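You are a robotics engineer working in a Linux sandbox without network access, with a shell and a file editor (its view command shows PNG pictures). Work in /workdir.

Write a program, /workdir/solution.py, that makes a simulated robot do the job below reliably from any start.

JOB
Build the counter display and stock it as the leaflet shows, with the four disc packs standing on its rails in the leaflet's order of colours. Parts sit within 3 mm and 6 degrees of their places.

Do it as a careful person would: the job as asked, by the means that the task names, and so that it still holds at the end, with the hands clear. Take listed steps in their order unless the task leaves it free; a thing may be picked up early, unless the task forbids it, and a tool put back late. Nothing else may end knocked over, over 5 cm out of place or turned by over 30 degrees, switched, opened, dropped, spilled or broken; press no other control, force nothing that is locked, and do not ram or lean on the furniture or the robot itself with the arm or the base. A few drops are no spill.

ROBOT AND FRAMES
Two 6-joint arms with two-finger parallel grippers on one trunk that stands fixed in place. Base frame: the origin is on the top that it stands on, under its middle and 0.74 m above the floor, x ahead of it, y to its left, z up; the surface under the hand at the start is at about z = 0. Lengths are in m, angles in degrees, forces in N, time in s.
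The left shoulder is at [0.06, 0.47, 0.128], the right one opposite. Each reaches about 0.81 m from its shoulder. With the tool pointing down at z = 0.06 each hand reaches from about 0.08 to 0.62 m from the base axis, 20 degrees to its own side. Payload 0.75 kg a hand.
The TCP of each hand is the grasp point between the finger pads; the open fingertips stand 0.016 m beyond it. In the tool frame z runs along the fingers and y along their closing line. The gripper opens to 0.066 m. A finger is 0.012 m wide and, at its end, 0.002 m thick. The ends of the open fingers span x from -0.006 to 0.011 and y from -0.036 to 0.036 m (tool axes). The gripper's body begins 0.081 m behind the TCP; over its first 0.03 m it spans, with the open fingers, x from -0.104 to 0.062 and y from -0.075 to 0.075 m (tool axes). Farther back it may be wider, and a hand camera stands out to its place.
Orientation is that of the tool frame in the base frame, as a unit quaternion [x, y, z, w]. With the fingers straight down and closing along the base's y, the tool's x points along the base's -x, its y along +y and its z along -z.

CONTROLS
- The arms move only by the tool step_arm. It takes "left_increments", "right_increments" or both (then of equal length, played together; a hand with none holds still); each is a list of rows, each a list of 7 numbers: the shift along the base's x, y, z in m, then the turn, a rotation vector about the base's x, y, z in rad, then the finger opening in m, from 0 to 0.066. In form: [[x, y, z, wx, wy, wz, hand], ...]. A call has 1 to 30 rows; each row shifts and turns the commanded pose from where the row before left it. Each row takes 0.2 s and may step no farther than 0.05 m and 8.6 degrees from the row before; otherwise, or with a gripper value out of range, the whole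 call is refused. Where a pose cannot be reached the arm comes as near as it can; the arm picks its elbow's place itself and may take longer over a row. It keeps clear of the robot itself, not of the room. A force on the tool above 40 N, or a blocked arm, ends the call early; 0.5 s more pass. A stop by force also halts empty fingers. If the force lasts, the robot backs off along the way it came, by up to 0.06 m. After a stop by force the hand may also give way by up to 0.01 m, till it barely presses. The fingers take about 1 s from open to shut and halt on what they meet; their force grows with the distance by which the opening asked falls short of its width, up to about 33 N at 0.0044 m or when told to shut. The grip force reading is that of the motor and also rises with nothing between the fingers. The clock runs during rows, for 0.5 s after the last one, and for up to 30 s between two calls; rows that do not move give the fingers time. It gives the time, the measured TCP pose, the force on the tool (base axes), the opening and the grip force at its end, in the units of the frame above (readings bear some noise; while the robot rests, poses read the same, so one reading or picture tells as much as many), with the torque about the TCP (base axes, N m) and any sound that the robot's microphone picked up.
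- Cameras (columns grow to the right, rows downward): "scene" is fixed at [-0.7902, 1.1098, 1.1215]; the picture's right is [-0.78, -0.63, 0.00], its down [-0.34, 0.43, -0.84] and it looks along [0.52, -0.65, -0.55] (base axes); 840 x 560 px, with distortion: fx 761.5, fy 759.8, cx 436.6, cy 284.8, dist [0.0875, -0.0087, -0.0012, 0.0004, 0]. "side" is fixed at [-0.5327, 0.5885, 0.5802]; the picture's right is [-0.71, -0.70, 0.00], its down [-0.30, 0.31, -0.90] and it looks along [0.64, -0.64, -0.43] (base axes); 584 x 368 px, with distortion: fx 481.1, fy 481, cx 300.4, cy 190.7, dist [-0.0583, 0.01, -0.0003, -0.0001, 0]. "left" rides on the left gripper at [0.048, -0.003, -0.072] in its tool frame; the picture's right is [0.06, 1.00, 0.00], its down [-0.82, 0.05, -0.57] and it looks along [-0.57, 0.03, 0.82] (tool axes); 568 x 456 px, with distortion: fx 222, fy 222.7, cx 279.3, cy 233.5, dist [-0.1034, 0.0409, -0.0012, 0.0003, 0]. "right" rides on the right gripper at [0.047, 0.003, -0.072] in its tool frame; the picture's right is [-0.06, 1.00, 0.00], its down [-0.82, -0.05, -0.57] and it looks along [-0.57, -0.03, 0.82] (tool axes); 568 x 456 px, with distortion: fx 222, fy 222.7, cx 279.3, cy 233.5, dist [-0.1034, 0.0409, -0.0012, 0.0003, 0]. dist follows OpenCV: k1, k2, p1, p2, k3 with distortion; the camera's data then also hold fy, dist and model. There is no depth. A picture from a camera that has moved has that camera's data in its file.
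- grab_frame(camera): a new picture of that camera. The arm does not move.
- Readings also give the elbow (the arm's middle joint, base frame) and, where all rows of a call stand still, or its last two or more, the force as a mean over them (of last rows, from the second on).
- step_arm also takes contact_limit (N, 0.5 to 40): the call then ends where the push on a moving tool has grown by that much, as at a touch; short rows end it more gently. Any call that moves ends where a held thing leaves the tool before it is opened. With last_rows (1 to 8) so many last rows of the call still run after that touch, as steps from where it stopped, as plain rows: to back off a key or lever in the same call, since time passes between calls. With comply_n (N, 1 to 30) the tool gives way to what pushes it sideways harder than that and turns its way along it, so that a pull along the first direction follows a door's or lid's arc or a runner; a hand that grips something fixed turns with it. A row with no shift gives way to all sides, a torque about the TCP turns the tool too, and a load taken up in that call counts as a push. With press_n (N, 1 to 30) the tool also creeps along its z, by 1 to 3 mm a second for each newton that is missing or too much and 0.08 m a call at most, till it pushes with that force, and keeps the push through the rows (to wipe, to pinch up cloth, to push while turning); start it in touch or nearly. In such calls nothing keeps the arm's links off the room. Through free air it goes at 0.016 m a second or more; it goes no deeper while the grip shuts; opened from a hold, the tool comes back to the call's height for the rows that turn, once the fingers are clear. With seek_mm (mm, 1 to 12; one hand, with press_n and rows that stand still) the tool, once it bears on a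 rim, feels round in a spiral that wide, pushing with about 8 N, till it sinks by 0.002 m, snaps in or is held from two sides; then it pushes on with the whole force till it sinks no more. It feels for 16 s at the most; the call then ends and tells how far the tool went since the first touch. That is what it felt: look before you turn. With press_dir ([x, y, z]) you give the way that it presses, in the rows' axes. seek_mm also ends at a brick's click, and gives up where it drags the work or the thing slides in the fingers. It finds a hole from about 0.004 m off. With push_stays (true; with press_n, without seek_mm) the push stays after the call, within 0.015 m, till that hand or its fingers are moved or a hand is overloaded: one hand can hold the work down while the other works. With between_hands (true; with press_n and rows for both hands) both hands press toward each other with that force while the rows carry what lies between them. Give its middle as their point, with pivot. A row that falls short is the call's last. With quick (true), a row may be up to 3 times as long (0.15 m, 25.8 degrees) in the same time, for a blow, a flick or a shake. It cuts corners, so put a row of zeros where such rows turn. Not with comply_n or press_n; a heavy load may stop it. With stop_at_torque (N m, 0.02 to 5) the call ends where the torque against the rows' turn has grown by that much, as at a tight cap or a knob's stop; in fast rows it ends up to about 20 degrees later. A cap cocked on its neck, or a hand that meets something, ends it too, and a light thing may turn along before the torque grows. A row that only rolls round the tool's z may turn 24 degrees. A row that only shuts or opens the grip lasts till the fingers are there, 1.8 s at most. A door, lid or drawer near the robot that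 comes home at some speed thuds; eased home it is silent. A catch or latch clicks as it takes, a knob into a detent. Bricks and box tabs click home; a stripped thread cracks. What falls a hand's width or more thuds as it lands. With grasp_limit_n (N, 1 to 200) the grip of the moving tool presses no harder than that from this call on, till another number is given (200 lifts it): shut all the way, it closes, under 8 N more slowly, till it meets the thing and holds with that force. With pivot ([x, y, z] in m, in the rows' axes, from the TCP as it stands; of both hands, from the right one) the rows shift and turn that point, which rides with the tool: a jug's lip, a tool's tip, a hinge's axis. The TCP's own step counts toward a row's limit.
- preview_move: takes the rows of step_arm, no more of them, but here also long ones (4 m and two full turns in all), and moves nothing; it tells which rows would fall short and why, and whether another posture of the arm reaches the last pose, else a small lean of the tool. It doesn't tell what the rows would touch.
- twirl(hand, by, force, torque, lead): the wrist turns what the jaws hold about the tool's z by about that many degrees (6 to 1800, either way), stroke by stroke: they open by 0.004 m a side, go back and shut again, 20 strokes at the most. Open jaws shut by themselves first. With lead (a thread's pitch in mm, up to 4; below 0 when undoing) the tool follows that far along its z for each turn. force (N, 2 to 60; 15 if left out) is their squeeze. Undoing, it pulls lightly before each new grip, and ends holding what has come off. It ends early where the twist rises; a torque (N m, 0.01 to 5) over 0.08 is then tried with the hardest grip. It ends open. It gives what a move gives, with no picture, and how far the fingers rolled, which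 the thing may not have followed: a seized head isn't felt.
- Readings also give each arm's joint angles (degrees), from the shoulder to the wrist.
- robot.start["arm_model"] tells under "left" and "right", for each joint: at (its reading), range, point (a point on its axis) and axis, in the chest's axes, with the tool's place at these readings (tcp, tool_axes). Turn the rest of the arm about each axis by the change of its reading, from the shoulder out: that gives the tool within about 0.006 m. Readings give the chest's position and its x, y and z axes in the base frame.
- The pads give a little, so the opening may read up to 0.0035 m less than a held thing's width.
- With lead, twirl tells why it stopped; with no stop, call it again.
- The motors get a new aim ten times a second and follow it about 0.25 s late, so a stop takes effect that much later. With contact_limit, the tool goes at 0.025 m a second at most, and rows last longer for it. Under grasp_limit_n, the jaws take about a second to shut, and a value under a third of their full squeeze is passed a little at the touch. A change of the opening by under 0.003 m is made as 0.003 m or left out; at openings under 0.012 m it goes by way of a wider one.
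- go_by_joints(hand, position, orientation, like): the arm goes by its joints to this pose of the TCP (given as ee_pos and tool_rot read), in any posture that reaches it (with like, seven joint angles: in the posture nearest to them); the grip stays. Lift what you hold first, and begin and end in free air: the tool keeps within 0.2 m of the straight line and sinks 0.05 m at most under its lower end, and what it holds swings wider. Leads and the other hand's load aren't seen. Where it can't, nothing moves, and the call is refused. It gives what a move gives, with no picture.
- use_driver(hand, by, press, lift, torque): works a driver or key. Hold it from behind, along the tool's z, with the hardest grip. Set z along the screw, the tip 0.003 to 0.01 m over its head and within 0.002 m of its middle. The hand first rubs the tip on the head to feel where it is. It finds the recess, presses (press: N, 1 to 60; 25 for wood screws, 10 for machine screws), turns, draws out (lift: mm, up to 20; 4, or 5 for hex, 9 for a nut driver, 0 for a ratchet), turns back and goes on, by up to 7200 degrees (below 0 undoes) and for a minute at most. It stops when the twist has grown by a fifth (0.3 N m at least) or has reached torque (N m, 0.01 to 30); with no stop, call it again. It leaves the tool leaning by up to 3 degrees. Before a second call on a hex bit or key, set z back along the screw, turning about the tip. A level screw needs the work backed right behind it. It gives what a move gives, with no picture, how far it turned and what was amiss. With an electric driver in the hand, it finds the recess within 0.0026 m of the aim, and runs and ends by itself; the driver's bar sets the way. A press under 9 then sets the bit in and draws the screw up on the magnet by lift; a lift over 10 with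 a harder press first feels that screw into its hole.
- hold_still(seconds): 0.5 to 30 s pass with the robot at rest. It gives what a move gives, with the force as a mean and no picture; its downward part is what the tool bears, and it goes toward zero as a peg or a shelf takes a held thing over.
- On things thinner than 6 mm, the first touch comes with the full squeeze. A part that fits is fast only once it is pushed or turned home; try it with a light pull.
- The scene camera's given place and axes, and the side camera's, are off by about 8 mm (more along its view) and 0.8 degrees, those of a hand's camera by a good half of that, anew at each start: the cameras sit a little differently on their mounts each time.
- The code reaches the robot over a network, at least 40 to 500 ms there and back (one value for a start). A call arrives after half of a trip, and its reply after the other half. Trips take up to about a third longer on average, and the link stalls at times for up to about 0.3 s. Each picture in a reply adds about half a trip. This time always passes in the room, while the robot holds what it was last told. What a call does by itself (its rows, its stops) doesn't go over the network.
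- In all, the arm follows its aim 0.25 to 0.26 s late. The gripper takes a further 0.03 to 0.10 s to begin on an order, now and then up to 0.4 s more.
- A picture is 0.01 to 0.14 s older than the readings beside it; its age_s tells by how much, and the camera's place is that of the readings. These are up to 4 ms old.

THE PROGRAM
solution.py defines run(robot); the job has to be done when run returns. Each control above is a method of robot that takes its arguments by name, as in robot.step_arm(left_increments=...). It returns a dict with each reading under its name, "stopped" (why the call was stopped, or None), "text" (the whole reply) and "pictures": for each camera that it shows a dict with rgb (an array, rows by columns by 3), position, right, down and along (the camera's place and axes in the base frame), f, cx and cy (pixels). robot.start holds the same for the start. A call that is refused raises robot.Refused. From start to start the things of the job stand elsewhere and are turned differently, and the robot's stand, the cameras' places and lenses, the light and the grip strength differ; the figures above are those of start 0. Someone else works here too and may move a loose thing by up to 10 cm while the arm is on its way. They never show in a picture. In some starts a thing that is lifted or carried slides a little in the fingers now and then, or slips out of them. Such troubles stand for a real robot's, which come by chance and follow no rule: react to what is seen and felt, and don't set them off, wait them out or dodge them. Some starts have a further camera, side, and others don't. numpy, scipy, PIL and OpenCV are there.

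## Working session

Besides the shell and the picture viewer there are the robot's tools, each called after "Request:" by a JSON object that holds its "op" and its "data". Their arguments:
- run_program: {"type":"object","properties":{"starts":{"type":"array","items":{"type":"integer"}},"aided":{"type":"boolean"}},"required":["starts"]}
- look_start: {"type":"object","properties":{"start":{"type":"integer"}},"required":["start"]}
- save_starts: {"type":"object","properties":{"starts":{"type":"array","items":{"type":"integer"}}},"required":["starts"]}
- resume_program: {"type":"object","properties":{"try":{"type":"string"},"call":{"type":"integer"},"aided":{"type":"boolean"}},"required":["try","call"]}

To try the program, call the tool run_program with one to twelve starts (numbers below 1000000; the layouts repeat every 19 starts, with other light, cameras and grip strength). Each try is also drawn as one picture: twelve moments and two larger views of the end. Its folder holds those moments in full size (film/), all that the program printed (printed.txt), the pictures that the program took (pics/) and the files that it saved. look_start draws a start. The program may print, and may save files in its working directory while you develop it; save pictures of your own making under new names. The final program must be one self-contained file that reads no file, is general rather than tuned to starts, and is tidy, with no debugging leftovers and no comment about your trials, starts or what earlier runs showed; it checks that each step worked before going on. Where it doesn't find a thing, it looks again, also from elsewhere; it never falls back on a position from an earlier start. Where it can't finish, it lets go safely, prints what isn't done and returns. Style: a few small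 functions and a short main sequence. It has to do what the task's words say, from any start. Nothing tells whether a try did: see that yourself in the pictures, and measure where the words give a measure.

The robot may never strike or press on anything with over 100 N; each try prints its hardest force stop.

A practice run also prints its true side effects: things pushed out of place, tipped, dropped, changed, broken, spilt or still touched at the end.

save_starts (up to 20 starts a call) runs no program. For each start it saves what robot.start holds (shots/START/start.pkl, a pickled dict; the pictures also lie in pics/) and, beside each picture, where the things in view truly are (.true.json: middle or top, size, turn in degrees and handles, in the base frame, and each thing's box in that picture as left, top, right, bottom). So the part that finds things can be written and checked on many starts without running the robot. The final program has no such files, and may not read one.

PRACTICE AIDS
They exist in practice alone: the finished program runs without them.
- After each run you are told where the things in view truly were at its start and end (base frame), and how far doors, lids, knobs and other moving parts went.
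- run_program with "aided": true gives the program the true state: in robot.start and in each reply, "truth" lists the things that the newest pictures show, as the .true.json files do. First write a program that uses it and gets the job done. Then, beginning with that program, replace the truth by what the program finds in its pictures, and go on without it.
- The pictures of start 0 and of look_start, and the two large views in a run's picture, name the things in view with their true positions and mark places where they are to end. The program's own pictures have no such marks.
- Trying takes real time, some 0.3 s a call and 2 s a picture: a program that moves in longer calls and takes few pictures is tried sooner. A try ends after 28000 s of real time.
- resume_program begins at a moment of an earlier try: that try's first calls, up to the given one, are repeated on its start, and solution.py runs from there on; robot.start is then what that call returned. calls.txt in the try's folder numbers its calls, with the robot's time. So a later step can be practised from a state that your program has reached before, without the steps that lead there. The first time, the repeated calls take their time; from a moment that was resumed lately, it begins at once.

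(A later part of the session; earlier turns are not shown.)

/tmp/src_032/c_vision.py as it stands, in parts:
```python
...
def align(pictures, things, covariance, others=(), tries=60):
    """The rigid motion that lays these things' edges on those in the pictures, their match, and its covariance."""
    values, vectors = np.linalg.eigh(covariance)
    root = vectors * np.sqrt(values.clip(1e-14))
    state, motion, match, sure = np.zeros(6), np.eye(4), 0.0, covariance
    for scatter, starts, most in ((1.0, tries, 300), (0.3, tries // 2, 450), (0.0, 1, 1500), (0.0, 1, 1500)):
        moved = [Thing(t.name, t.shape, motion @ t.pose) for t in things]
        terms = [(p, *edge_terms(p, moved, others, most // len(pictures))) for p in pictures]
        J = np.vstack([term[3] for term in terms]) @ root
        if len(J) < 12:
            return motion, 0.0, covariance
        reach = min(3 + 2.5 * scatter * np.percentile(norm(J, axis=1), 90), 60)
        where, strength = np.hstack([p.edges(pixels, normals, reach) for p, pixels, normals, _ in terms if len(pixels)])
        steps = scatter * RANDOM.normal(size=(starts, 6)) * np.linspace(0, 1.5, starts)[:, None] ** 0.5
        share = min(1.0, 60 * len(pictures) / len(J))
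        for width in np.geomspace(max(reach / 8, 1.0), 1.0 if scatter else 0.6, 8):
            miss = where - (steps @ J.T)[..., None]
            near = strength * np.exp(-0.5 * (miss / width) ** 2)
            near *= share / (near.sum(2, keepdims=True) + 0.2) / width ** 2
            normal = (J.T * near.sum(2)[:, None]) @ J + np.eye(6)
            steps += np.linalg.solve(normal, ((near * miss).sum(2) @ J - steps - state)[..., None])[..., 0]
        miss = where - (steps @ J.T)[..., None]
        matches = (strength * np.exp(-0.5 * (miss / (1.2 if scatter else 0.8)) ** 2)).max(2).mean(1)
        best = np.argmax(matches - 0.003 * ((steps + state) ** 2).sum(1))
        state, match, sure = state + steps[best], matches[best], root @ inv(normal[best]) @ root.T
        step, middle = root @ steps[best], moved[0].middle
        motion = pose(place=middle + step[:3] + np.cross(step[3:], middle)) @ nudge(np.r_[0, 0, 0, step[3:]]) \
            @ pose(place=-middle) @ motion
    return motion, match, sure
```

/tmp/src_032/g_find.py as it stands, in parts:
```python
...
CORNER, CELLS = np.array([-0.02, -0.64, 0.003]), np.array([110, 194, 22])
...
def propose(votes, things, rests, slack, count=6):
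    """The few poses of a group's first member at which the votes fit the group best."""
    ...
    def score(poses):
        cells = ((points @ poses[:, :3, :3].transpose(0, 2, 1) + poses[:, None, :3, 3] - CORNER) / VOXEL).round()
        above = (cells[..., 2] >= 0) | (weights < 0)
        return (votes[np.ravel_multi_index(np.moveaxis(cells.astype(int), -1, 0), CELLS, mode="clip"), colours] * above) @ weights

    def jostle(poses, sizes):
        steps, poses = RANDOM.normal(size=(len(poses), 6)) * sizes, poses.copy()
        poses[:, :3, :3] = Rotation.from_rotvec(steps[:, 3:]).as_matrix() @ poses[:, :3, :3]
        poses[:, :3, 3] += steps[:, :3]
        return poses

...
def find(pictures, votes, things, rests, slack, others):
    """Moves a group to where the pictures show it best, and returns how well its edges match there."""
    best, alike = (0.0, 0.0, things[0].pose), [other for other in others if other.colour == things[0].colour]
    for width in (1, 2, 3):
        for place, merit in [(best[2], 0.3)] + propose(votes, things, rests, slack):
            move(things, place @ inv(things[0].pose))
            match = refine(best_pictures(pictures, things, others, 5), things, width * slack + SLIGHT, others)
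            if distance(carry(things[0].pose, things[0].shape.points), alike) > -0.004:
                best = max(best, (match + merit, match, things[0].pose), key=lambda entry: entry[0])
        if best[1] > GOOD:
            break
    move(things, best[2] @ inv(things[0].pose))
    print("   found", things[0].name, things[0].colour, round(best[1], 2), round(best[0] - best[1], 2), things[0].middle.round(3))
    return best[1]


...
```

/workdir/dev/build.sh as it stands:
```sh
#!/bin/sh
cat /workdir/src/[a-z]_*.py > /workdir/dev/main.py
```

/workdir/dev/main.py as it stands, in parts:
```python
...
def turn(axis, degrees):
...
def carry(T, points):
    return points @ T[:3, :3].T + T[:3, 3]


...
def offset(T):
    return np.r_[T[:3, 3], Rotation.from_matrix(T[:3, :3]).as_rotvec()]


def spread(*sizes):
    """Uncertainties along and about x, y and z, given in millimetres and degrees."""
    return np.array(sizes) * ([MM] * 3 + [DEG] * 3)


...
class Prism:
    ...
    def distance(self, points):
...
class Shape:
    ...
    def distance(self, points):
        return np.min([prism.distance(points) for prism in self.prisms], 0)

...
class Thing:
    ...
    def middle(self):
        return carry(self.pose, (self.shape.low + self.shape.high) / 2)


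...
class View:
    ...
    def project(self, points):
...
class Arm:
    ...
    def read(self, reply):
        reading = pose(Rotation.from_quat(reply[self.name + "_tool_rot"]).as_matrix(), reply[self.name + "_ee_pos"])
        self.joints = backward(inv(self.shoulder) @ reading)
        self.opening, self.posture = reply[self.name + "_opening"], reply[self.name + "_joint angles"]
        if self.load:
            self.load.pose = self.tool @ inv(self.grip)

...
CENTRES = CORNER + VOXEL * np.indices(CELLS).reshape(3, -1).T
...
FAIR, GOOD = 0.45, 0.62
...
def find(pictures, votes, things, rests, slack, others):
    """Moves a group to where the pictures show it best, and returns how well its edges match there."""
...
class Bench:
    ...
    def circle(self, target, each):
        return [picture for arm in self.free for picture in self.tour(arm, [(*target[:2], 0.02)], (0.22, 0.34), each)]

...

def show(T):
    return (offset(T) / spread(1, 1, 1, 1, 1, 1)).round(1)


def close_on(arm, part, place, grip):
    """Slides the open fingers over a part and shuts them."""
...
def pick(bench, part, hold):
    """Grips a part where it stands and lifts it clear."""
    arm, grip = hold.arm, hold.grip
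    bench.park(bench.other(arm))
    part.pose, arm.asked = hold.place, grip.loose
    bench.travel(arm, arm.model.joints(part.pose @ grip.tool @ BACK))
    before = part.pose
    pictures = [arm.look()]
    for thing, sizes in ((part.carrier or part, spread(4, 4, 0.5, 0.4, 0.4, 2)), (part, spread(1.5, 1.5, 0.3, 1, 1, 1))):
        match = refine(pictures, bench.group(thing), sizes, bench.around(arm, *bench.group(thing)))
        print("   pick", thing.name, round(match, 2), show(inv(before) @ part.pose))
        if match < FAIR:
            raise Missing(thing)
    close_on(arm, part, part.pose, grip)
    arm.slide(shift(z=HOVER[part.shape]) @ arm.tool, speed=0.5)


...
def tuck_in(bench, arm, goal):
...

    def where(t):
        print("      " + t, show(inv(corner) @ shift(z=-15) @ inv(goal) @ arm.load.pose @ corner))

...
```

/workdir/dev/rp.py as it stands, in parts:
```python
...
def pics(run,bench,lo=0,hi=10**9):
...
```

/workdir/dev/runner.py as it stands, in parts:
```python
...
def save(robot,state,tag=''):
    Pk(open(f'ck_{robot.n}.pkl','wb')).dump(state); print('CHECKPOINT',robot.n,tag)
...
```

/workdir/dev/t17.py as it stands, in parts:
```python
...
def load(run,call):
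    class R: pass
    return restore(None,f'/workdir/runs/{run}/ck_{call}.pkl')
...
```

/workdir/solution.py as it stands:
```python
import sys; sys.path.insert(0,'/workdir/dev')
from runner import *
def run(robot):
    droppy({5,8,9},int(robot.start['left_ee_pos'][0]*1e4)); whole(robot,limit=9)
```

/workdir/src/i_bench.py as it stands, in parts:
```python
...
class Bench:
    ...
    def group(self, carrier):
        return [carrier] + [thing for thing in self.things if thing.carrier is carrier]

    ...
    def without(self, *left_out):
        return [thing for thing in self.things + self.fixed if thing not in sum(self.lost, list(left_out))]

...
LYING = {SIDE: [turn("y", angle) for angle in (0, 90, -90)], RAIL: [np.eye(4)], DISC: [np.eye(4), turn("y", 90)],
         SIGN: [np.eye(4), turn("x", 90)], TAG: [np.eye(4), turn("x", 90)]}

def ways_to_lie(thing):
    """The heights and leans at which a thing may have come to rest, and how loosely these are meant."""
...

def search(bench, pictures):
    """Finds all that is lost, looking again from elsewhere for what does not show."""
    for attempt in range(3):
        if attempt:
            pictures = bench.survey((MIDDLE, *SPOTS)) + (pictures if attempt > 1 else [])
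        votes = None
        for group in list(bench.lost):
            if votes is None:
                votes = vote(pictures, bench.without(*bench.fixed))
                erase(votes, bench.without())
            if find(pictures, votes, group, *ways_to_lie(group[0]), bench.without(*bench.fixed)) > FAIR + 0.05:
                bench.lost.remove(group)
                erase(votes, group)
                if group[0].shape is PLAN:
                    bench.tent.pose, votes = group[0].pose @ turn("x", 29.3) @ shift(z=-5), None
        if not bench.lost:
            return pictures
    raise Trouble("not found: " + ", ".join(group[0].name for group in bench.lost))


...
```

```bash
cd /workdir && cat src/k_job.py; cat dev/t27.py dev/t17.py
```

```text
# ---------------------------------------------------------------- the job

SEATED = 0.0027


class Step:
    """One of the leaflet's steps: a place on the base, the parts that may go there, and the one that is seen to sit there."""

    def __init__(self, parts, place):
        self.parts, self.place, self.part = parts, place, None


def leaflet_steps(bench, order):
    ends = sorted((shift(-97), shift(97)), key=lambda place: (bench.base.pose @ place)[1, 3])
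    packs = sorted(bench.named("pack"), key=lambda pack: order.index(pack.colour))
    return [*[Step(bench.named("side"), place) for place in ends],
            *[Step(bench.named("rail"), shift(0, y, 20)) for y in (14, -34)],
            *[Step([pack], shift(41.5 * (i - 1.5), -10, 51)) for i, pack in enumerate(packs)],
            Step(bench.named("sign"), shift(0, 50, 78)), Step(bench.named("tag"), shift(0, -61.7, 0))]


def spare_parts(bench, step):
    """The parts that are left for a step, or the one that is in a hand for it."""
    return [arm.load for arm in bench.arms if arm.load] or [part for part in step.parts if part.carrier is not bench.base]


def best_drag(bench):
    """A hold on the base and a path to where all parts can be set in, if they cannot where it lies."""
    base, jobs = bench.base, []
    for i, step in enumerate(bench.steps):
        part = ([part for part in step.parts if part.carrier is not base] or [None])[-1]
        if not step.part and part.shape in (SIDE, SIGN, TAG):
            jobs.insert(0 if part.shape is TAG else len(jobs), (
                part, step.place, holds(bench.arms, part, part.pose, bench.without(part), False),
                [(earlier.parts[0].shape, earlier.place) for earlier in bench.steps[:i]]))
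    things = bench.without(*bench.group(base), *[arm.load for arm in bench.arms])
    best = workability(bench.arms, base, jobs, things), None, None
    print("   workability", round(best[0], 2))
    if best[0] < 0.15:
        handles = sorted(holds(bench.free, base, base.pose, bench.without(base), False), key=lambda hold: hold.score)
        for hold in {(hold.arm, hold.grip.tool[0, 3] > 0): hold for hold in handles}.values():
            for path in drags(base, hold, things)[::4]:
                handicap = 1 + 0.05 * len(path)
                score = workability(bench.arms, Thing(base.name, BASE, path[-1]), jobs, things, best[0] * handicap) / handicap
                best = max(best, (score, hold, path), key=lambda entry: entry[0])
        print("   drag", round(best[0], 2), best[1] and (best[1].arm.name, len(best[2]), best[2][-1][:2, 3].round(3), round(heading(best[2][-1]))))
    return best[1:]


def release_base(bench, arm):
    base = bench.base
    base.pose = shift(*base.pose[:2, 3] / MM, 22) @ turn("z", heading(base.pose))
    for step in bench.steps:
        if step.part:
            step.part.pose = base.pose @ step.place
    let_go(arm)


def place_base(bench):
    """Drags the base, by the wall beside an empty slot, to where the hands reach all of it."""
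    hold, path = (None, None) if bench.steps[1].part else best_drag(bench)
    if hold:
        arm, base, display = hold.arm, bench.base, bench.group(bench.base)
        pick(bench, base, hold)
        for place in path:
            tool = place @ arm.grip
            arm.slide(tool, speed=0.7, force=2 * unit(tool[:3, 3] - arm.tool[:3, 3]))
        release_base(bench, arm)
        if refine(bench.tour(arm, [base.middle], (0.22, 0.3), 2), display, 2 * FLAT, bench.without(*display)) < FAIR:
            raise Missing(base)


def inspect(bench, steps, parts):
    """Looks closely with each hand, again while in doubt; a step is done only if its part sits in its place."""
    pictures, doubtful = [], list(zip(steps, parts))
    for choice in (120, 20, 20):
        for arm in bench.arms:
            bench.rest()
            bench.watch(arm, [part for _, part in doubtful], choice)
            pictures.append(arm.look())
        bench.rest()
        see_display(bench, pictures)
        unseen = []
        for step, part in doubtful:
            step.part, part.carrier, goal = None, None, bench.base.pose @ step.place
            match = refine(pictures, [part], spread(2, 2, 3, 2, 2, 2), bench.without(part))
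            print("   inspected", part.name, round(match, 2), show(inv(goal) @ part.pose), round(miss(part, goal) / MM, 1))
            if match < FAIR:
                unseen.append(part)
            elif miss(part, goal) < SEATED:
                step.part, part.carrier, part.pose = part, bench.base, goal
        doubtful = [(step, part) for step, part in doubtful if not step.part]
        if not doubtful:
            return
    if unseen:
        raise Missing(unseen[0])


def fit(bench, step):
    """Brings the handiest of a step's parts, or one that has fallen, to its place, and looks at it there."""
    goal, options = bench.base.pose @ step.place, []
    for part in spare_parts(bench, step):
        if miss(part, goal) < SEATED and len(bench.free) == 2:
            return inspect(bench, [step], [part])
        things = bench.without(part)
        picks, sets = holds(bench.arms, part, part.pose, things, False), holds(bench.arms, part, goal, things, True)
        options.append((plan(picks, sets, part, things), picks, sets, part, things))
    way, picks, sets, part, things = max(options, key=lambda option: option[0][0] * (1 if option[3].carrier else 20))
    score, first, last, meeting_place = way if way[0] > 0.01 else relay(bench.arms, picks, sets, part, things) or way
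    if not first:
        raise Trouble(f"there is no way to grip the {part.name} and set it in")
    print(f"{part.name:5} {score:.2f}", *[f"{h.arm.name} {h.score:.2f} grip {GRIPS[part.shape].index(h.grip)}" for h in (first, last)], "HANDOVER" if meeting_place else "", len(picks), len(sets))
    place = None if last.place is None else inv(bench.base.pose) @ last.place
    if not first.arm.load:
        pick(bench, part, first)
    if meeting_place:
        hand_over(bench, first, last, *meeting_place)
    if place is not None:
        set_in(bench, last.arm, place)
        inspect(bench, [step], [part])


def build(bench):
    """Does the steps in their order, until a last look at the loose parts finds none left to do."""
    place_base(bench)
    for _ in range(24):
        if all(step.part for step in bench.steps):
            loose = [step for step in bench.steps if step.part.shape in (DISC, SIGN)]
            inspect(bench, loose, [step.part for step in loose])
        todo = [step for step in bench.steps if not step.part]
        if not todo:
            return
        fit(bench, todo[0])
    raise Trouble("a part does not stay in its place")


def withdraw(bench):
    """Gets the hands clear after a trouble; returns what they no longer hold."""
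    held = {arm.load for arm in bench.arms if arm.load}
    for arm in bench.arms:
        with contextlib.suppress(Trouble):
            arm.grasp(arm.asked)
        if arm.load is bench.base:
            release_base(bench, arm)
        elif arm.load and not arm.holds(arm.chosen.width):
            arm.load.pose, arm.load = shift(z=-500) @ arm.load.pose, None
    if bench.arms[0].load and bench.arms[0].load is bench.arms[1].load:
        let_go(bench.arms[0])
    for arm in bench.arms:
        away = shift(z=30) @ arm.tool if arm.load else arm.tool @ BACK
        if arm.clearance(arm.joints, arm.opening, bench.around(arm)) < 0.02 and margin(arm.model.joints(away)) > 2:
            arm.slide(away, speed=0.5)
    bench.rest()
    for arm in bench.arms:
        arm.anchor()
    return list(held - {arm.load for arm in bench.arms})


def recover(bench, trouble):
    """Withdraws the hands and finds again whatever is not where it was."""
    for thing in set(withdraw(bench) + ([trouble.thing] if isinstance(trouble, Missing) else [])):
        thing.carrier = None
        bench.lost.append(bench.group(thing))
    if bench.lost:
        search(bench, [picture for group in bench.lost for picture in bench.circle(group[0].middle, 5)])


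def persevere(bench):
    """Builds the display, starting afresh from how things stand after each trouble."""
    trouble = None
    for _ in range(12):
        try:
            if trouble:
                print(f"Looking again, as {trouble}.")
                recover(bench, trouble)
            return build(bench)
        except Trouble as new:
            trouble = new
    raise trouble


def lay_down(bench, arm):
    """Lowers the held part onto a free spot of the table and lets it go there."""
    things = bench.around(arm)
    for x, y, yaw in RANDOM.uniform((120, -350, -180), (480, 350, 180), (2000, 3)):
        tool = shift(x, y) @ turn("z", yaw) @ pose(arm.tool[:3, :3])
        points = carry(tool @ inv(arm.grip), arm.load.shape.points[::3])
        raised = pose(place=(0, 0, -points[:, 2].min()))
        tool, points = raised @ tool, carry(raised, points)
        if distance(points, things) > 0.025 and ease(arm, [(tool, WIDE), (tool @ BACK, WIDE)], things) > 0.2:
            bench.travel(arm, arm.model.joints(shift(z=50) @ tool))
            arm.slide(tool, speed=0.5)
            return let_go(arm)


def give_up(bench, reason):
    """Empties and parks the hands, and tells what is not done."""
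    with contextlib.suppress(Trouble):
        withdraw(bench)
    for arm in bench.arms:
        with contextlib.suppress(Trouble):
            if arm.load:
                lay_down(bench, arm)
            bench.park(arm)
    missing = [step.parts[0].name for step in bench.steps if not step.part] if bench.steps else ["all parts"]
    print(f"Not finished, as {reason}. Not in place: {', '.join(missing) or 'none, but the last look failed'}.")


def run(robot):
    bench = Bench(robot)
    try:
        order = take_stock(bench)
        bench.steps = leaflet_steps(bench, order)
        persevere(bench)
        print("The display is built and stocked:", ", ".join(order))
    except (Trouble, robot.Refused) as reason:
        give_up(bench, reason)
from rp import *
from t17 import load
import sys
CASES={'53':('030_start53',92,(0.478,0.145,0.082)),'54':('030_start54',207,(0.298,-0.204,0.039)),'55':('030_start55',196,(0.297,-0.2,0.033)),'55b':('030_start55',315,(0.288,-0.264,0.014)),'56':('030_start56',233,(0.232,-0.216,0.033)),
 '54s':('030_start54',90,(0.354,0.274,0.082)),'55s':('030_start55',91,(0.398,0.161,0.087)),'56s':('030_start56',90,(0.291,0.043,0.005)),'46':('028_start46',495,(0.277,0.268,0.002)),'51':('027_start51',230,(0.289,-0.322,0.027))}
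for key in (sys.argv[1:] if __name__=="__main__" else []):
    run,call,true=CASES[key]
    bench,thing=load(run,call); part=thing or [a.load for a in bench.arms if a.load][0]
    for a in bench.arms: a.load=None
    P=pics(run,bench,call)[:10]; part.carrier=None; bench.lost=[[part]]; t=time.time()
    votes=vote(P,bench.without(*bench.fixed)); erase(votes,bench.without())
    print(key,true)
    for k in range(2):
        part.pose=shift(z=-500)@part.pose
        find(P,votes,[part],*ways_to_lie(part),bench.without(*bench.fixed))
    print('  ',round(time.time()-t),'s',flush=True)
    sv.sheet([sv.crop(p,[part],bench.without(*bench.fixed),260) for p in P],10,f'/workdir/v/f_{key}.png')
from runner import *
import builtins
def load(run,call):
    class R: pass
    return restore(None,f'/workdir/runs/{run}/ck_{call}.pkl')
if __name__=='__main__':
    bench,order,i=load('020_start50',159)
    for arm in bench.arms: print(arm.name,arm.joints.round(),arm.tool[:3,3].round(3),arm.opening)
    arm=bench.arms[1]; things=bench.around(arm)
    for t in things:
        print(t.name,round(arm.clearance(arm.joints,arm.opening,[t]),3),round(arm.clearance(arm.home,arm.opening,[t]),3),end='; ')
    for s in np.linspace(0,1,21):
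        q=arm.joints+(arm.home-arm.joints)*s
        print(s.round(2),arm.model.tool(q)[:3,3].round(3),sorted([(round(arm.clearance(q,arm.opening,[t]),3),t.name) for t in things])[:2])
```

```bash
cd /workdir && cat runs/03[1-6]*/debug.txt | grep "found" | awk '{k=$2" "$3; m=$4; q=$5; if ($2=="sign"||$2=="rail"||$2=="pack") { if ($3=="rest") {k=$2" "$3; m=$5; q=$6} } ; n[k]++; if(!(k in a)||m<a[k])a[k]=m; if(!(k in b)||q<b[k])b[k]=q; s[k]+=q} END{for(k in n) print k,n[k],"min match",a[k],"min merit",b[k],"mean merit",s[k]/n[k]}'; grep -h -A3 "TROUBLE" runs/036*/debug.txt | cut -c1-200 | head -80; cat dev/rp.py
```

```text
pack green 24 min match 0.68 min merit 0.54 mean merit 0.74125
pack pink 24 min match 0.6 min merit 0.53 mean merit 0.700417
plan walnut 24 min match 0.69 min merit 0.27 mean merit 0.379167
tag beech 3 min match 0.67 min merit 0.25 mean merit 0.45
rail rest 24 min match 0.62 min merit 0.63 mean merit 0.66875
rack beech 24 min match 0.52 min merit 0.39 mean merit 0.432083
sign maroon 3 min match 0.73 min merit 0.38 mean merit 0.443333
pack white 30 min match 0.65 min merit 0.31 mean merit 0.618333
sign rest 24 min match 0.63 min merit 0.3 mean merit 0.3575
pack yellow 24 min match 0.65 min merit 0.47 mean merit 0.673333
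pack rest 24 min match 0.64 min merit 0.37 mean merit 0.554583
TROUBLE 273 5 the pack slipped out of the fingers
   found pack white 0.88 0.58 [ 0.445 -0.253  0.017]
pack  0.12 right 0.56 grip 12 left 0.74 grip 0 HANDOVER 16 4
   pick pack 0.93 [-0.2  0.3 -0.3  0.2  0.1 -0. ]
--
TROUBLE 418 8 the sign slipped out of the fingers
   found sign maroon 0.86 0.53 [0.202 0.227 0.011]
sign  0.13 left 0.49 grip 133 right 0.94 grip 2 HANDOVER 26 58
   pick sign 0.92 [-0.5  0.7 -0.3  0.1 -0.1  0.2]
--
TROUBLE 513 9 the tag slipped out of the fingers
   found tag beech 0.79 0.55 [0.22  0.112 0.001]
tag   0.09 left 0.41 grip 123 right 1.00 grip 91 HANDOVER 3 13
   pick tag 0.9 [-0.1  0.5  0.4 -0.2  0.5  0.2]
--
TROUBLE 291 5 the pack slipped out of the fingers
   found pack white 0.84 0.71 [0.381 0.014 0.032]
pack  0.08 left 0.40 grip 3 right 0.72 grip 0 HANDOVER 16 4
   pick pack 0.9 [ 0.  -0.5 -0.5  0.2 -0.1  0.3]
--
TROUBLE 331 5 the fingers missed the pack
pack  0.06 left 0.34 grip 9 right 0.72 grip 0 HANDOVER 16 4
   pick pack 0.16 [ 0.  0.  0.  0.  0. -0.]
Looking again, as the pack is not where it was.
--
TROUBLE 339 5 the pack is not where it was
   found pack white 0.82 0.5 [0.395 0.084 0.026]
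pack  0.07 left 0.39 grip 9 right 0.72 grip 0 HANDOVER 8 4
   pick pack 0.95 [-1.3  0.3  0.2  0.   0.2  0. ]
--
TROUBLE 380 5 the fingers missed the pack
pack  0.08 left 0.43 grip 9 right 0.72 grip 1 HANDOVER 10 4
   pick pack 0.11 [-0.  0.  0. -0. -0. -0.]
Looking again, as the pack is not where it was.
--
TROUBLE 390 5 the pack is not where it was
   found pack white 0.82 0.45 [0.386 0.127 0.034]
pack  0.42 left 0.56 grip 1 left 0.74 grip 1  2 4
   pick pack 0.86 [-0.  -0.1  1.1  0.  -0.7  1.6]
--
TROUBLE 552 8 the sign slipped out of the fingers
   found sign maroon 0.75 0.38 [0.205 0.158 0.029]
sign  0.89 left 0.94 grip 2 left 0.94 grip 2  70 52
   pick sign 0.84 [ 3.4  0.1  0.1 -0.1 -0.1 -0.2]
--
TROUBLE 633 9 the tag slipped out of the fingers
   found tag beech 0.67 0.25 [0.677 0.51  0.007]
tag   0.04 left 0.18 grip 42 right 1.00 grip 48 HANDOVER 1 16
   pick tag 0.09 [ 0.  0. -0. -0.  0. -0.]
--
TROUBLE 665 9 the tag is not where it was
Traceback (most recent call last):

  File "<frozen runpy>", line 203, in _run_module_as_main
--
TROUBLE 300 5 the pack slipped out of the fingers
   found pack white 0.94 0.31 [ 0.709 -0.202  0.077]
pack  0.08 right 0.42 grip 4 left 0.74 grip 1 HANDOVER 4 4
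   pick pack 0.14 [ 0. -0.  0. -0. -0.  0.]
--
TROUBLE 331 5 the pack is not where it was
Traceback (most recent call last):

  File "<frozen runpy>", line 203, in _run_module_as_main
--
TROUBLE 296 5 the pack slipped out of the fingers
   found pack white 0.86 0.65 [0.259 0.132 0.01 ]
pack  0.10 left 0.56 grip 2 right 0.60 grip 1 HANDOVER 24 4
   pick pack 0.96 [-0.1  0.2  0.   0.2 -0.2  0.1]
--
TROUBLE 468 8 the sign slipped out of the fingers
   found sign maroon 0.73 0.42 [0.349 0.234 0.05 ]
sign  0.76 left 0.87 grip 8 left 0.87 grip 8  60 42
   pick sign 0.8 [ 1.6 -0.   0.1 -0.  -0.  -0. ]
--
TROUBLE 553 9 the tag slipped out of the fingers
   found tag beech 0.81 0.55 [0.199 0.134 0.001]
tag   0.08 left 0.52 grip 63 right 0.66 grip 7 HANDOVER 22 13
   pick tag 0.9 [ 0.5  0.7  0.2 -0.2 -0.  -0. ]
"""Offline: rebuilds the pictures of a run."""
import json,glob,pickle
from runner import *
from PIL import Image
class R:
    def __init__(s,start): s.start=start
def bench_of(run): return Bench(R(pickle.load(open(f'/workdir/runs/{run}/start.pkl','rb'))))
def pics(run,bench,lo=0,hi=10**9):
    L=[json.loads(l) for l in open(f'/workdir/runs/{run}/log.jsonl')]
    fs=sorted((f for f in glob.glob(f'/workdir/runs/{run}/pics/*.png') if not f.split('/')[-1].startswith('000')),key=lambda f:int(f.split('/')[-1].split('_')[0]))
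    G=[d for d in L if d['call']=='grab_frame']; fs=fs[len(fs)-len(G):]; out=[]; last=None; k=0
    for d in L:
        if 'left_ee_pos' in d: last=d
        if d['call']=='grab_frame':
            f=fs[k]; k+=1
            if lo<=d['n']<=hi:
                arm=bench.arms[d['args']['camera']=='right']; arm.read(last)
                p=Picture(arm,arm.joints,arm.opening,np.array(Image.open(f).convert('RGB'))); p.n=d['n']; out.append(p)
    return out
def calibrated(run):
    bench=bench_of(run); P=pics(run,bench); first=P[:14]
    for arm in bench.arms: arm.tone=table_tone([p for p in first if p.arm is arm])
    bench.base.pose=propose(vote(first),[bench.base],[shift(z=22)],FLAT)[0][0]
    calibrate(bench.arms,bench.base,first)
    for p in P: p.place()
    return bench,P
```

```bash
cd /workdir && python - <<'E'
import re
p='src/g_find.py'; s=open(p).read()
old=s[s.index("        above = (cells[..., 2] >= 0)"):s.index("    def jostle")]
new='''        counted = ((cells >= 0) & (cells < CELLS)).all(2) | (weights < 0)
        cells = np.ravel_multi_index(np.moveaxis(cells.astype(int), -1, 0), CELLS, mode="clip")
        return (votes[cells, colours] * counted) @ weights

'''
s=s.replace(old,new)
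s=s.replace('''        for place, merit in [(best[2], 0.3)] + propose(votes, things, rests, slack):
''','''        for place, merit in [(best[2], best[0] - best[1])] + propose(votes, things, rests, slack):
''')
s=s.replace('''            if distance(carry(things[0].pose, things[0].shape.points), alike) > -0.004:''','''            if merit > 0.12 and distance(carry(things[0].pose, things[0].shape.points), alike) > -0.004:''')
open(p,'w').write(s)
p='src/c_vision.py'; s=open(p).read()
s=s.replace("J = np.vstack([term[3] for term in terms]) @ root","J = np.vstack([np.zeros((0, 6))] + [term[3] for term in terms]) @ root")
open(p,'w').write(s)
p='dev/t27.py'; s=open(p).read()
s=s.replace("CASES={","CASES={'78':('036_start78',633,(0.294,0.207,0.021)),'79':('036_start79',300,(0,0,0)),'78p':('036_start78',291,(0.381,0.014,0.032)),'78s':('036_start78',552,(0.205,0.158,0.029)),")
open(p,'w').write(s)
E
git diff 2>/dev/null | head -0; sed -n '/^def find/,/^def erase/p' src/g_find.py
```

```text
def find(pictures, votes, things, rests, slack, others):
    """Moves a group to where the pictures show it best, and returns how well its edges match there."""
    best, alike = (0.0, 0.0, things[0].pose), [other for other in others if other.colour == things[0].colour]
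    for width in (1, 2, 3):
        for place, merit in [(best[2], best[0] - best[1])] + propose(votes, things, rests, slack):
            move(things, place @ inv(things[0].pose))
            match = refine(best_pictures(pictures, things, others, 5), things, width * slack + SLIGHT, others)
            if merit > 0.12 and distance(carry(things[0].pose, things[0].shape.points), alike) > -0.004:
                best = max(best, (match + merit, match, things[0].pose), key=lambda entry: entry[0])
        if best[1] > GOOD:
            break
    move(things, best[2] @ inv(things[0].pose))
    print("   found", things[0].name, things[0].colour, round(best[1], 2), round(best[0] - best[1], 2), things[0].middle.round(3))
    return best[1]


def erase(votes, things):
```

```bash
cd /workdir && sed -i 's/\[(best\[2\], best\[0\] - best\[1\])\] + propose/[(best[2], 0.3)] + propose/' src/g_find.py && sh dev/build.sh && cd dev && (python t27.py 78 79 78p > /tmp/o1.txt 2>&1 & python t27.py 78s 46 51 53 > /tmp/o2.txt 2>&1; wait; cat /tmp/o1.txt /tmp/o2.txt)
```

```text
78 (0.294, 0.207, 0.021)
   found tag beech 0.42 0.42 [0.59  0.361 0.077]
   found tag beech 0.59 0.29 [0.661 0.52  0.016]
   42 s
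79 (0, 0, 0)
   found pack white 0.34 0.35 [ 0.594 -0.306  0.071]
   found pack white 0.35 0.34 [ 0.592 -0.315  0.073]
   38 s
78p (0.381, 0.014, 0.032)
   found pack white 0.87 0.68 [0.381 0.014 0.032]
   found pack white 0.86 0.7 [0.381 0.014 0.032]
   11 s
78s (0.205, 0.158, 0.029)
   found sign maroon 0.75 0.39 [0.205 0.158 0.029]
   found sign maroon 0.75 0.39 [0.205 0.158 0.029]
   19 s
46 (0.277, 0.268, 0.002)
   found tag beech 0.77 0.58 [0.279 0.266 0.   ]
   found tag beech 0.75 0.52 [0.279 0.266 0.001]
   14 s
51 (0.289, -0.322, 0.027)
   found rail beech 0.68 0.4 [ 0.289 -0.322  0.027]
   found rail beech 0.67 0.39 [ 0.289 -0.322  0.027]
   20 s
53 (0.478, 0.145, 0.082)
   found side beech 0.73 0.42 [0.477 0.145 0.081]
   found side beech 0.73 0.49 [0.477 0.145 0.081]
   29 s
```

```bash
cd /workdir/dev && cat > t31.py <<'E'
from rp import *
from t17 import load
run,call='036_start78',633
bench,thing=load(run,call); part=thing or [a.load for a in bench.arms if a.load][0]
for a in bench.arms: a.load=None
P=pics(run,bench,call)[:10]
print([p.n for p in P], part.middle)
for t in bench.things: print(t.name,t.middle.round(3))
import PIL.Image as I
rows=[]
for p in P:
    im=p.rgb.astype(np.uint8).copy()
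    for pt,c in (((0.294,0.207,0.021),(255,0,0)),((0.661,0.52,0.016),(0,0,255))):
        u=p.project(np.array([pt]))[0].astype(int); cv2.circle(im,tuple(map(int,u)),22,c,1)
    rows.append(im)
rows+= [np.zeros_like(rows[0])]*(12-len(rows))
I.fromarray(np.vstack([np.hstack(rows[i:i+4]) for i in (0,4,8)])).resize((1900,1144)).save('/workdir/v/a.png')
E
python t31.py
```

```text
[640, 642, 644, 647, 649, 653, 655, 657, 659, 661] [0.29588041 0.20937347 0.13624197]
base [0.305 0.025 0.011]
plan [ 0.498 -0.087  0.06 ]
leaflet [0.542 0.064 0.132]
rack [0.367 0.309 0.011]
side [0.306 0.122 0.07 ]
side [ 0.319 -0.072  0.07 ]
tag [0.296 0.209 0.136]
sign rest [0.158 0.22  0.009]
sign [0.357 0.028 0.13 ]
rail rest [ 0.178 -0.249  0.013]
rail [0.321 0.026 0.042]
rail [0.273 0.023 0.042]
pack rest [ 0.381 -0.237  0.006]
pack [0.294 0.086 0.073]
pack [0.299 0.004 0.073]
pack [ 0.301 -0.038  0.073]
pack [0.296 0.045 0.073]
```

View /workdir/v/a.png

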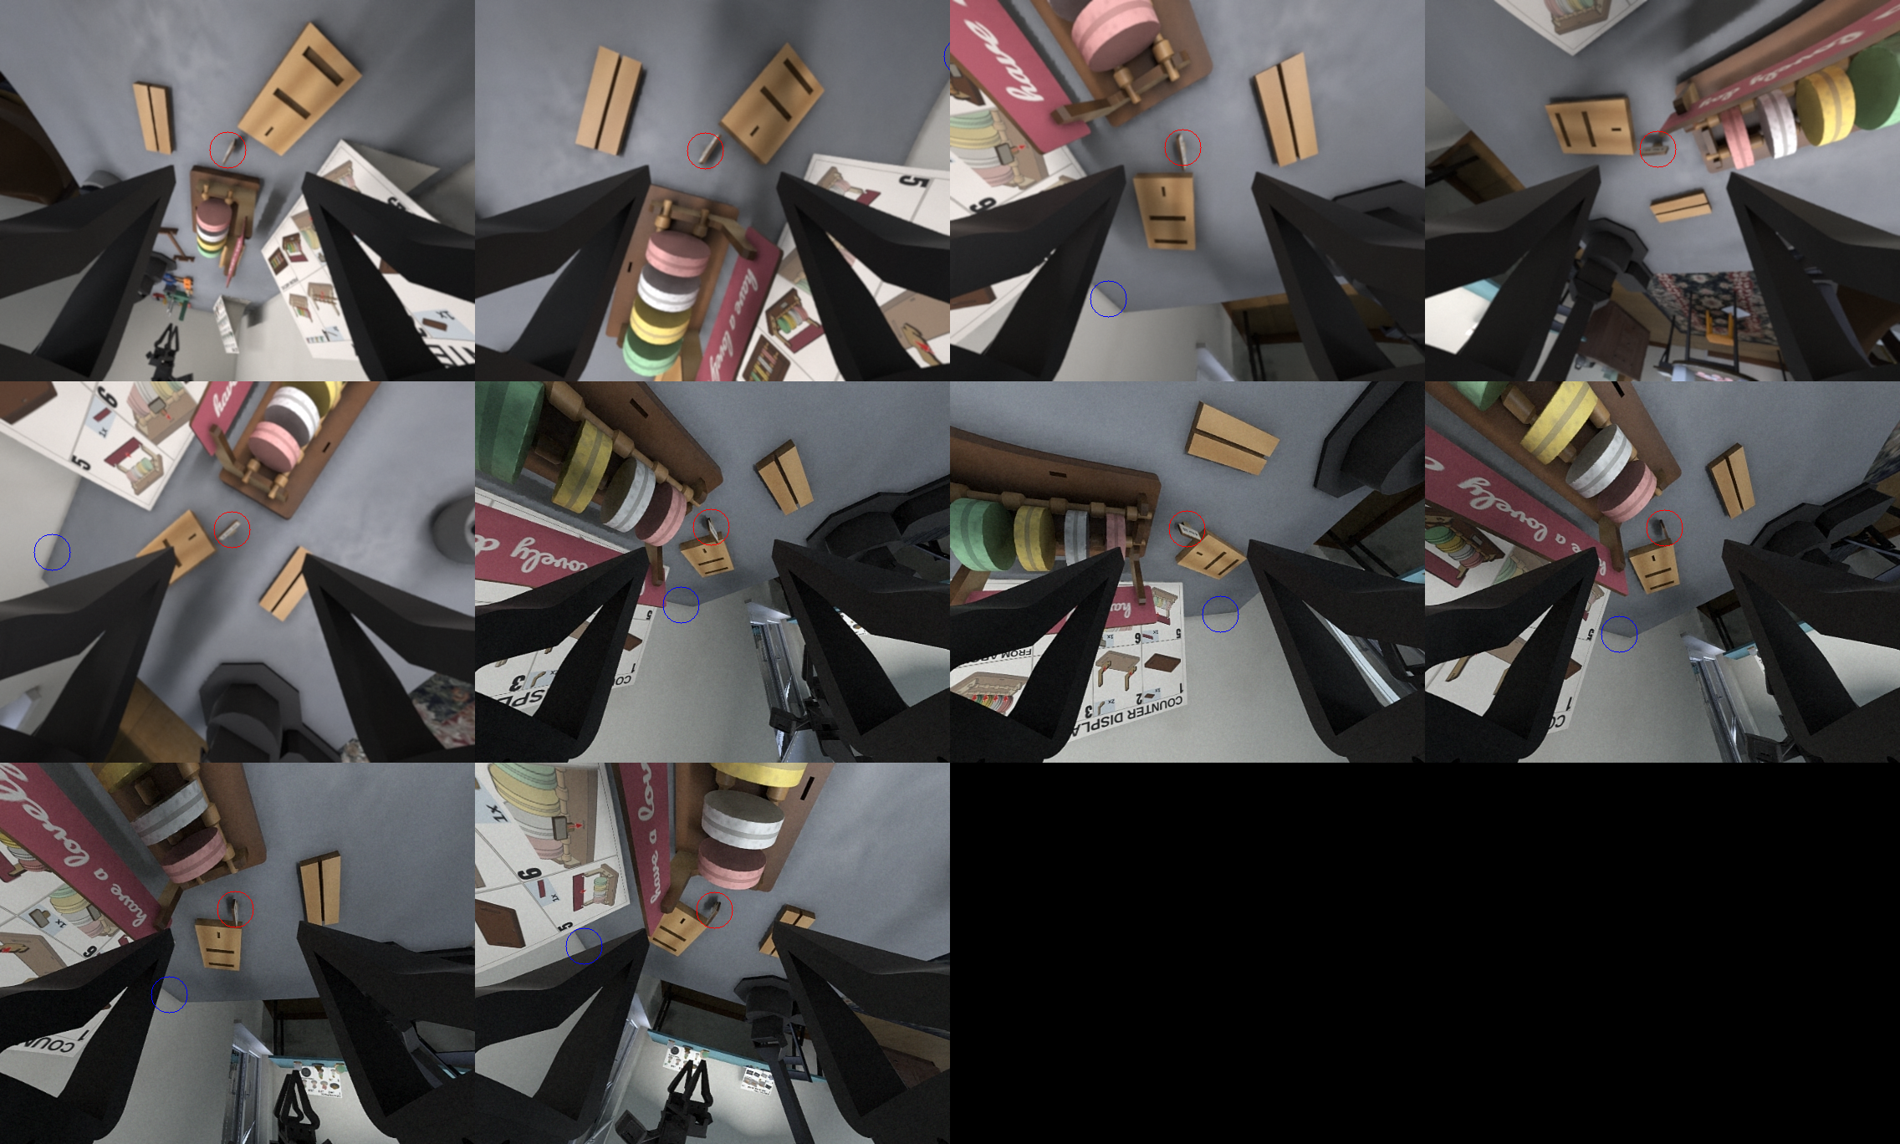

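```bash
cd /workdir && python - <<'E'
import json,glob,numpy as np
R={}
for f in glob.glob('shots/*/pics/*scene*.true.json'):
    d=json.load(open(f))
    for t in (d if isinstance(d,list) else d.get('things',d)):
        p=t.get('middle') or t.get('top')
        R.setdefault(t['name'],[]).append(np.hypot(*p[:2]))
for k,v in R.items(): print(k,len(v),round(min(v),3),round(max(v),3))
E
cat runs/03[1-6]*/debug.txt | grep "found plan" | sed 's/.*\[//; s/\]//' | awk '{print sqrt($1*$1+$2*$2)}' | sort -n | tail -3
```

```text
0.578564
0.588562
0.589449Traceback (most recent call last):
  File "<stdin>", line 7, in <module>
TypeError: 'NoneType' object is not subscriptable
```

```bash
cd /workdir && python - <<'E'
import json,glob,numpy as np
R={}
for f in glob.glob('shots/*/pics/*scene*.true.json'):
    d=json.load(open(f))
    for t in (d if isinstance(d,list) else d.get('things',d)):
        p=t.get('middle') or t.get('top')
        if p: R.setdefault(t['name'],[]).append(np.hypot(*p[:2]))
for k,v in R.items(): print(k,len(v),round(min(v),3),round(max(v),3))
E
```

```text
(no output)
```

```bash
cd /workdir && ls shots/3 shots/3/* | head -20; head -c 600 $(ls shots/3/*/*scene*.true.json shots/3/*scene*.true.json 2>/dev/null | head -1)
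```

```text
shots/3/start.pkl

shots/3:
pics
start.pkl

shots/3/pics:
000_left.json
000_left.png
000_left.true.json
000_right.json
000_right.png
000_right.true.json
000_scene.json
000_scene.png
000_scene.true.json
000_side.json
000_side.png
000_side.true.json
{"time_s": 0.0, "things": [{"name": "display base", "centre": [0.279, 0.02, 0.011], "size": [0.24, 0.145, 0.022], "yaw": -87.0, "tilt": 0, "foot_top_z": [0.0, 0.022], "box": [358, 233, 442, 332]}, {"name": "display side", "centre": [0.377, 0.349, 0.069], "size": [0.009, 0.12, 0.127], "yaw": -112.0, "tilt": 0, "foot_top_z": [0.005, 0.132], "box": [352, 140, 398, 179]}, {"name": "display side", "centre": [0.357, 0.299, 0.069], "size": [0.009, 0.12, 0.127], "yaw": -112.0, "tilt": 0, "foot_top_z": [0.005, 0.132], "box": [355, 156, 402, 195]}, {"name": "price tag", "centre": [0.332, 0.252, 0.025], 
```

```bash
cd /workdir && python - <<'E'
import json,glob,numpy as np
R={}
for f in glob.glob('shots/*/pics/*scene*.true.json'):
    for t in json.load(open(f))['things']:
        p=t.get('centre')
        if p: R.setdefault(t['name'],[]).append([np.hypot(*p[:2]),*p[:2]])
for k,v in R.items(): print(k,len(v),np.min(v,0).round(3),np.max(v,0).round(3))
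E
```

```text
display base 38 [ 0.2    0.198 -0.043] [0.411 0.411 0.05 ]
display side 76 [0.433 0.34  0.174] [0.527 0.421 0.35 ]
price tag 38 [0.403 0.332 0.122] [0.464 0.43  0.252]
header sign 38 [0.21  0.098 0.131] [0.414 0.291 0.332]
beaded rail 76 [ 0.276  0.146 -0.35 ] [ 0.475  0.33  -0.204]
disc pack 152 [ 0.117  0.04  -0.518] [0.718 0.574 0.125]
pack rest 38 [ 0.444  0.37  -0.295] [ 0.513  0.42  -0.197]
leaflet 38 [ 0.548  0.548 -0.037] [0.624 0.624 0.114]
rail rest 38 [ 0.293  0.17  -0.346] [ 0.461  0.304 -0.216]
parts rack 38 [0.428 0.352 0.173] [0.489 0.416 0.301]
sign rest 38 [0.21  0.098 0.131] [0.414 0.291 0.332]
```

```bash
cd /workdir && python - <<'E'
p='src/i_bench.py'; s=open(p).read()
s=s.replace('''def search(bench, pictures):
    """Finds all that is lost, looking again from elsewhere for what does not show."""
''','''def search(bench, pictures, reach=1.0):
    """Finds all that is lost, first within reach of where it was; looks again from elsewhere for what does not show."""
''')
s=s.replace('''            if find(pictures, votes, group, *ways_to_lie(group[0]), bench.without(*bench.fixed)) > FAIR + 0.05:
''','''            near = norm(CENTRES[:, :2] - group[0].middle[:2], axis=1, keepdims=True) < reach + attempt
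            if find(pictures, votes * near, group, *ways_to_lie(group[0]), bench.without(*bench.fixed)) > FAIR + 0.05:
''')
s=s.replace('''TAG: [np.eye(4), turn("x", 90)]}''','''TAG: [turn("x", 90), *[turn("y", angle) for angle in (0, 90, 180)]]}''')
open(p,'w').write(s)
p='src/k_job.py'; s=open(p).read()
s=s.replace("bench.circle(group[0].middle, 5)])","bench.circle(group[0].middle, 5)], 0.25)")
open(p,'w').write(s)
p='dev/t27.py'; s=open(p).read()
s=s.replace("    print(key,true)\n","    print(key,true); votes=votes*(norm(CENTRES[:, :2] - part.middle[:2], axis=1, keepdims=True)<0.25)\n")
open(p,'w').write(s)
E
sh dev/build.sh && cd dev && (python t27.py 78 79 46 > /tmp/o1.txt 2>&1 & python t27.py 54 55 55b 56 > /tmp/o2.txt 2>&1; wait; cat /tmp/o1.txt /tmp/o2.txt)
```

```text
78 (0.294, 0.207, 0.021)
   found tag beech 0.61 0.3 [0.296 0.21  0.014]
   found tag beech 0.61 0.3 [0.296 0.211 0.014]
   51 s
79 (0, 0, 0)
   found pack white 0.42 0.3 [ 0.466 -0.13   0.047]
   found pack white 0.4 0.3 [ 0.465 -0.133  0.048]
   34 s
46 (0.277, 0.268, 0.002)
   found tag beech 0.75 0.57 [0.279 0.266 0.001]
   found tag beech 0.75 0.55 [0.279 0.266 0.001]
   19 s
54 (0.298, -0.204, 0.039)
   found rail beech 0.74 0.65 [ 0.295 -0.203  0.039]
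   found rail beech 0.75 0.61 [ 0.295 -0.203  0.039]
   21 s
55 (0.297, -0.2, 0.033)
   found rail beech 0.62 0.57 [ 0.297 -0.2    0.031]
   found rail beech 0.62 0.58 [ 0.298 -0.2    0.031]
   50 s
55b (0.288, -0.264, 0.014)
   found rail beech 0.61 0.65 [ 0.284 -0.263  0.015]
   found rail beech 0.61 0.67 [ 0.284 -0.263  0.015]
   45 s
56 (0.232, -0.216, 0.033)
   found rail beech 0.68 0.62 [ 0.235 -0.216  0.034]
   found rail beech 0.69 0.62 [ 0.235 -0.216  0.034]
   12 s
```

```bash
cd /workdir && cp -r src /tmp/src_037 && python - <<'E'
import re,glob
for p in sorted(glob.glob('src/*.py')):
    out=[]
    L=open(p).read().split('\n')
    for l in L:
        ind=re.match(r' *',l).group()
        m=re.match(r'(.*); (where\(".*"\))$',l)
        if m: out+= [m.group(1), ind+m.group(2)+'  #D']; continue
        if re.match(r''' *print\(["']   ''',l) or 'print(f"{part.name:5}' in l or l.strip()=='before = part.pose' or l.strip()=='def where(t):' : l+='  #D'
        out.append(l)
    s='\n'.join(out)
    s=s.replace('''def show(T):
    return (offset(T) / spread(1, 1, 1, 1, 1, 1)).round(1)


''','''def show(T): return (offset(T) / spread(1, 1, 1, 1, 1, 1)).round(1)  #D
''')
    open(p,'w').write(s)
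E
cat > dev/build.sh <<'E'
#!/bin/sh
# dev/main.py keeps the lines marked #D; dev/clean.py is the program without them.
cat /workdir/src/[a-z]_*.py > /workdir/dev/main.py
grep -v '#D$' /workdir/dev/main.py > /workdir/dev/clean.py
E
sh dev/build.sh; grep -n '#D$' dev/main.py | cut -c1-110; grep -n "print(\|show(\|before" dev/clean.py; awk 'length>120' dev/clean.py | wc -l; wc dev/clean.py
```

```text
680:    print('   calibration', np.round([m for m, _ in found], 2), misses.round(1))  #D
820:    print("   found", things[0].name, things[0].colour, round(best[1], 2), round(best[0] - best[1], 2), th
844:    print("   order", order, scores[order])  #D
1243:def show(T): return (offset(T) / spread(1, 1, 1, 1, 1, 1)).round(1)  #D
1251:    print("      shut", show(inv(tool) @ arm.tool), arm.opening)  #D
1273:    before = part.pose  #D
1277:        print("   pick", thing.name, round(match, 2), show(inv(before) @ part.pose))  #D
1287:    before = part.pose  #D
1295:    print("      grip", slack, round(best[0], 2), show(inv(before) @ best[1] @ part.pose))  #D
1310:    print("      display", round(match, 2), show(inv(before) @ motion @ before), *[f"{m:.2f} {show(inv(be
1345:    def where(t):  #D
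1346:        print("      " + t, show(inv(corner) @ shift(z=-15) @ inv(goal) @ arm.load.pose @ corner))  #D
1355:    where("down")  #D
1357:    where("drag")  #D
1359:    where("yaw")  #D
1362:        where("deeper")  #D
1384:        print("      feel", aim.round(1), show(inv(goal) @ arm.load.pose))  #D
1388:            print("      push", aim.round(1), show(inv(goal) @ arm.load.pose))  #D
1422:    print("   set", part.name, show(inv(goal) @ part.pose), round(miss(part, goal) / MM, 1))  #D
1483:    print("   workability", round(best[0], 2))  #D
1491:        print("   drag", round(best[0], 2), best[1] and (best[1].arm.name, len(best[2]), best[2][-1][:2, 
1532:            print("   inspected", part.name, round(match, 2), show(inv(goal) @ part.pose), round(miss(par
1557:    print(f"{part.name:5} {score:.2f}", *[f"{h.arm.name} {h.score:.2f} grip {GRIPS[part.shape].index(h.gr
96:            for a, b, n, before in zip(loop, ahead, normals, np.roll(normals, 1, 0)):
99:                yield np.array([[*a, self.low], [*a, self.high], n, before])[:, back], n @ before > 0.85
1121:                print(f"A view was left out: {trouble}.")
1297:    others, before = bench.without(*frame) + bench.hands(), bench.base.pose
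1298:    motion, match, _ = align(pictures, frame, doubt(before, spread(2, 2, 0.3, 0.1, 0.1, 1)), others)
1596:                print(f"Looking again, as {trouble}.")
1628:    print(f"Not finished, as {reason}. Not in place: {', '.join(missing) or 'none, but the last look failed'}.")
1637:        print("The display is built and stocked:", ", ".join(order))
23
 1639 10384 81487 dev/clean.py
```

```bash
cd /workdir && python - <<'E'
p='src/k_job.py'; s=open(p).read()
s=s.replace("    except (Trouble, robot.Refused) as reason:\n","    except Exception as reason:\n")
open(p,'w').write(s)
E
sh dev/build.sh; cp dev/clean.py solution.py; python -c "import solution"; awk 'length>120 {print FILENAME": "FNR": "length}' src/*.py | wc -l
```

```text
28
```

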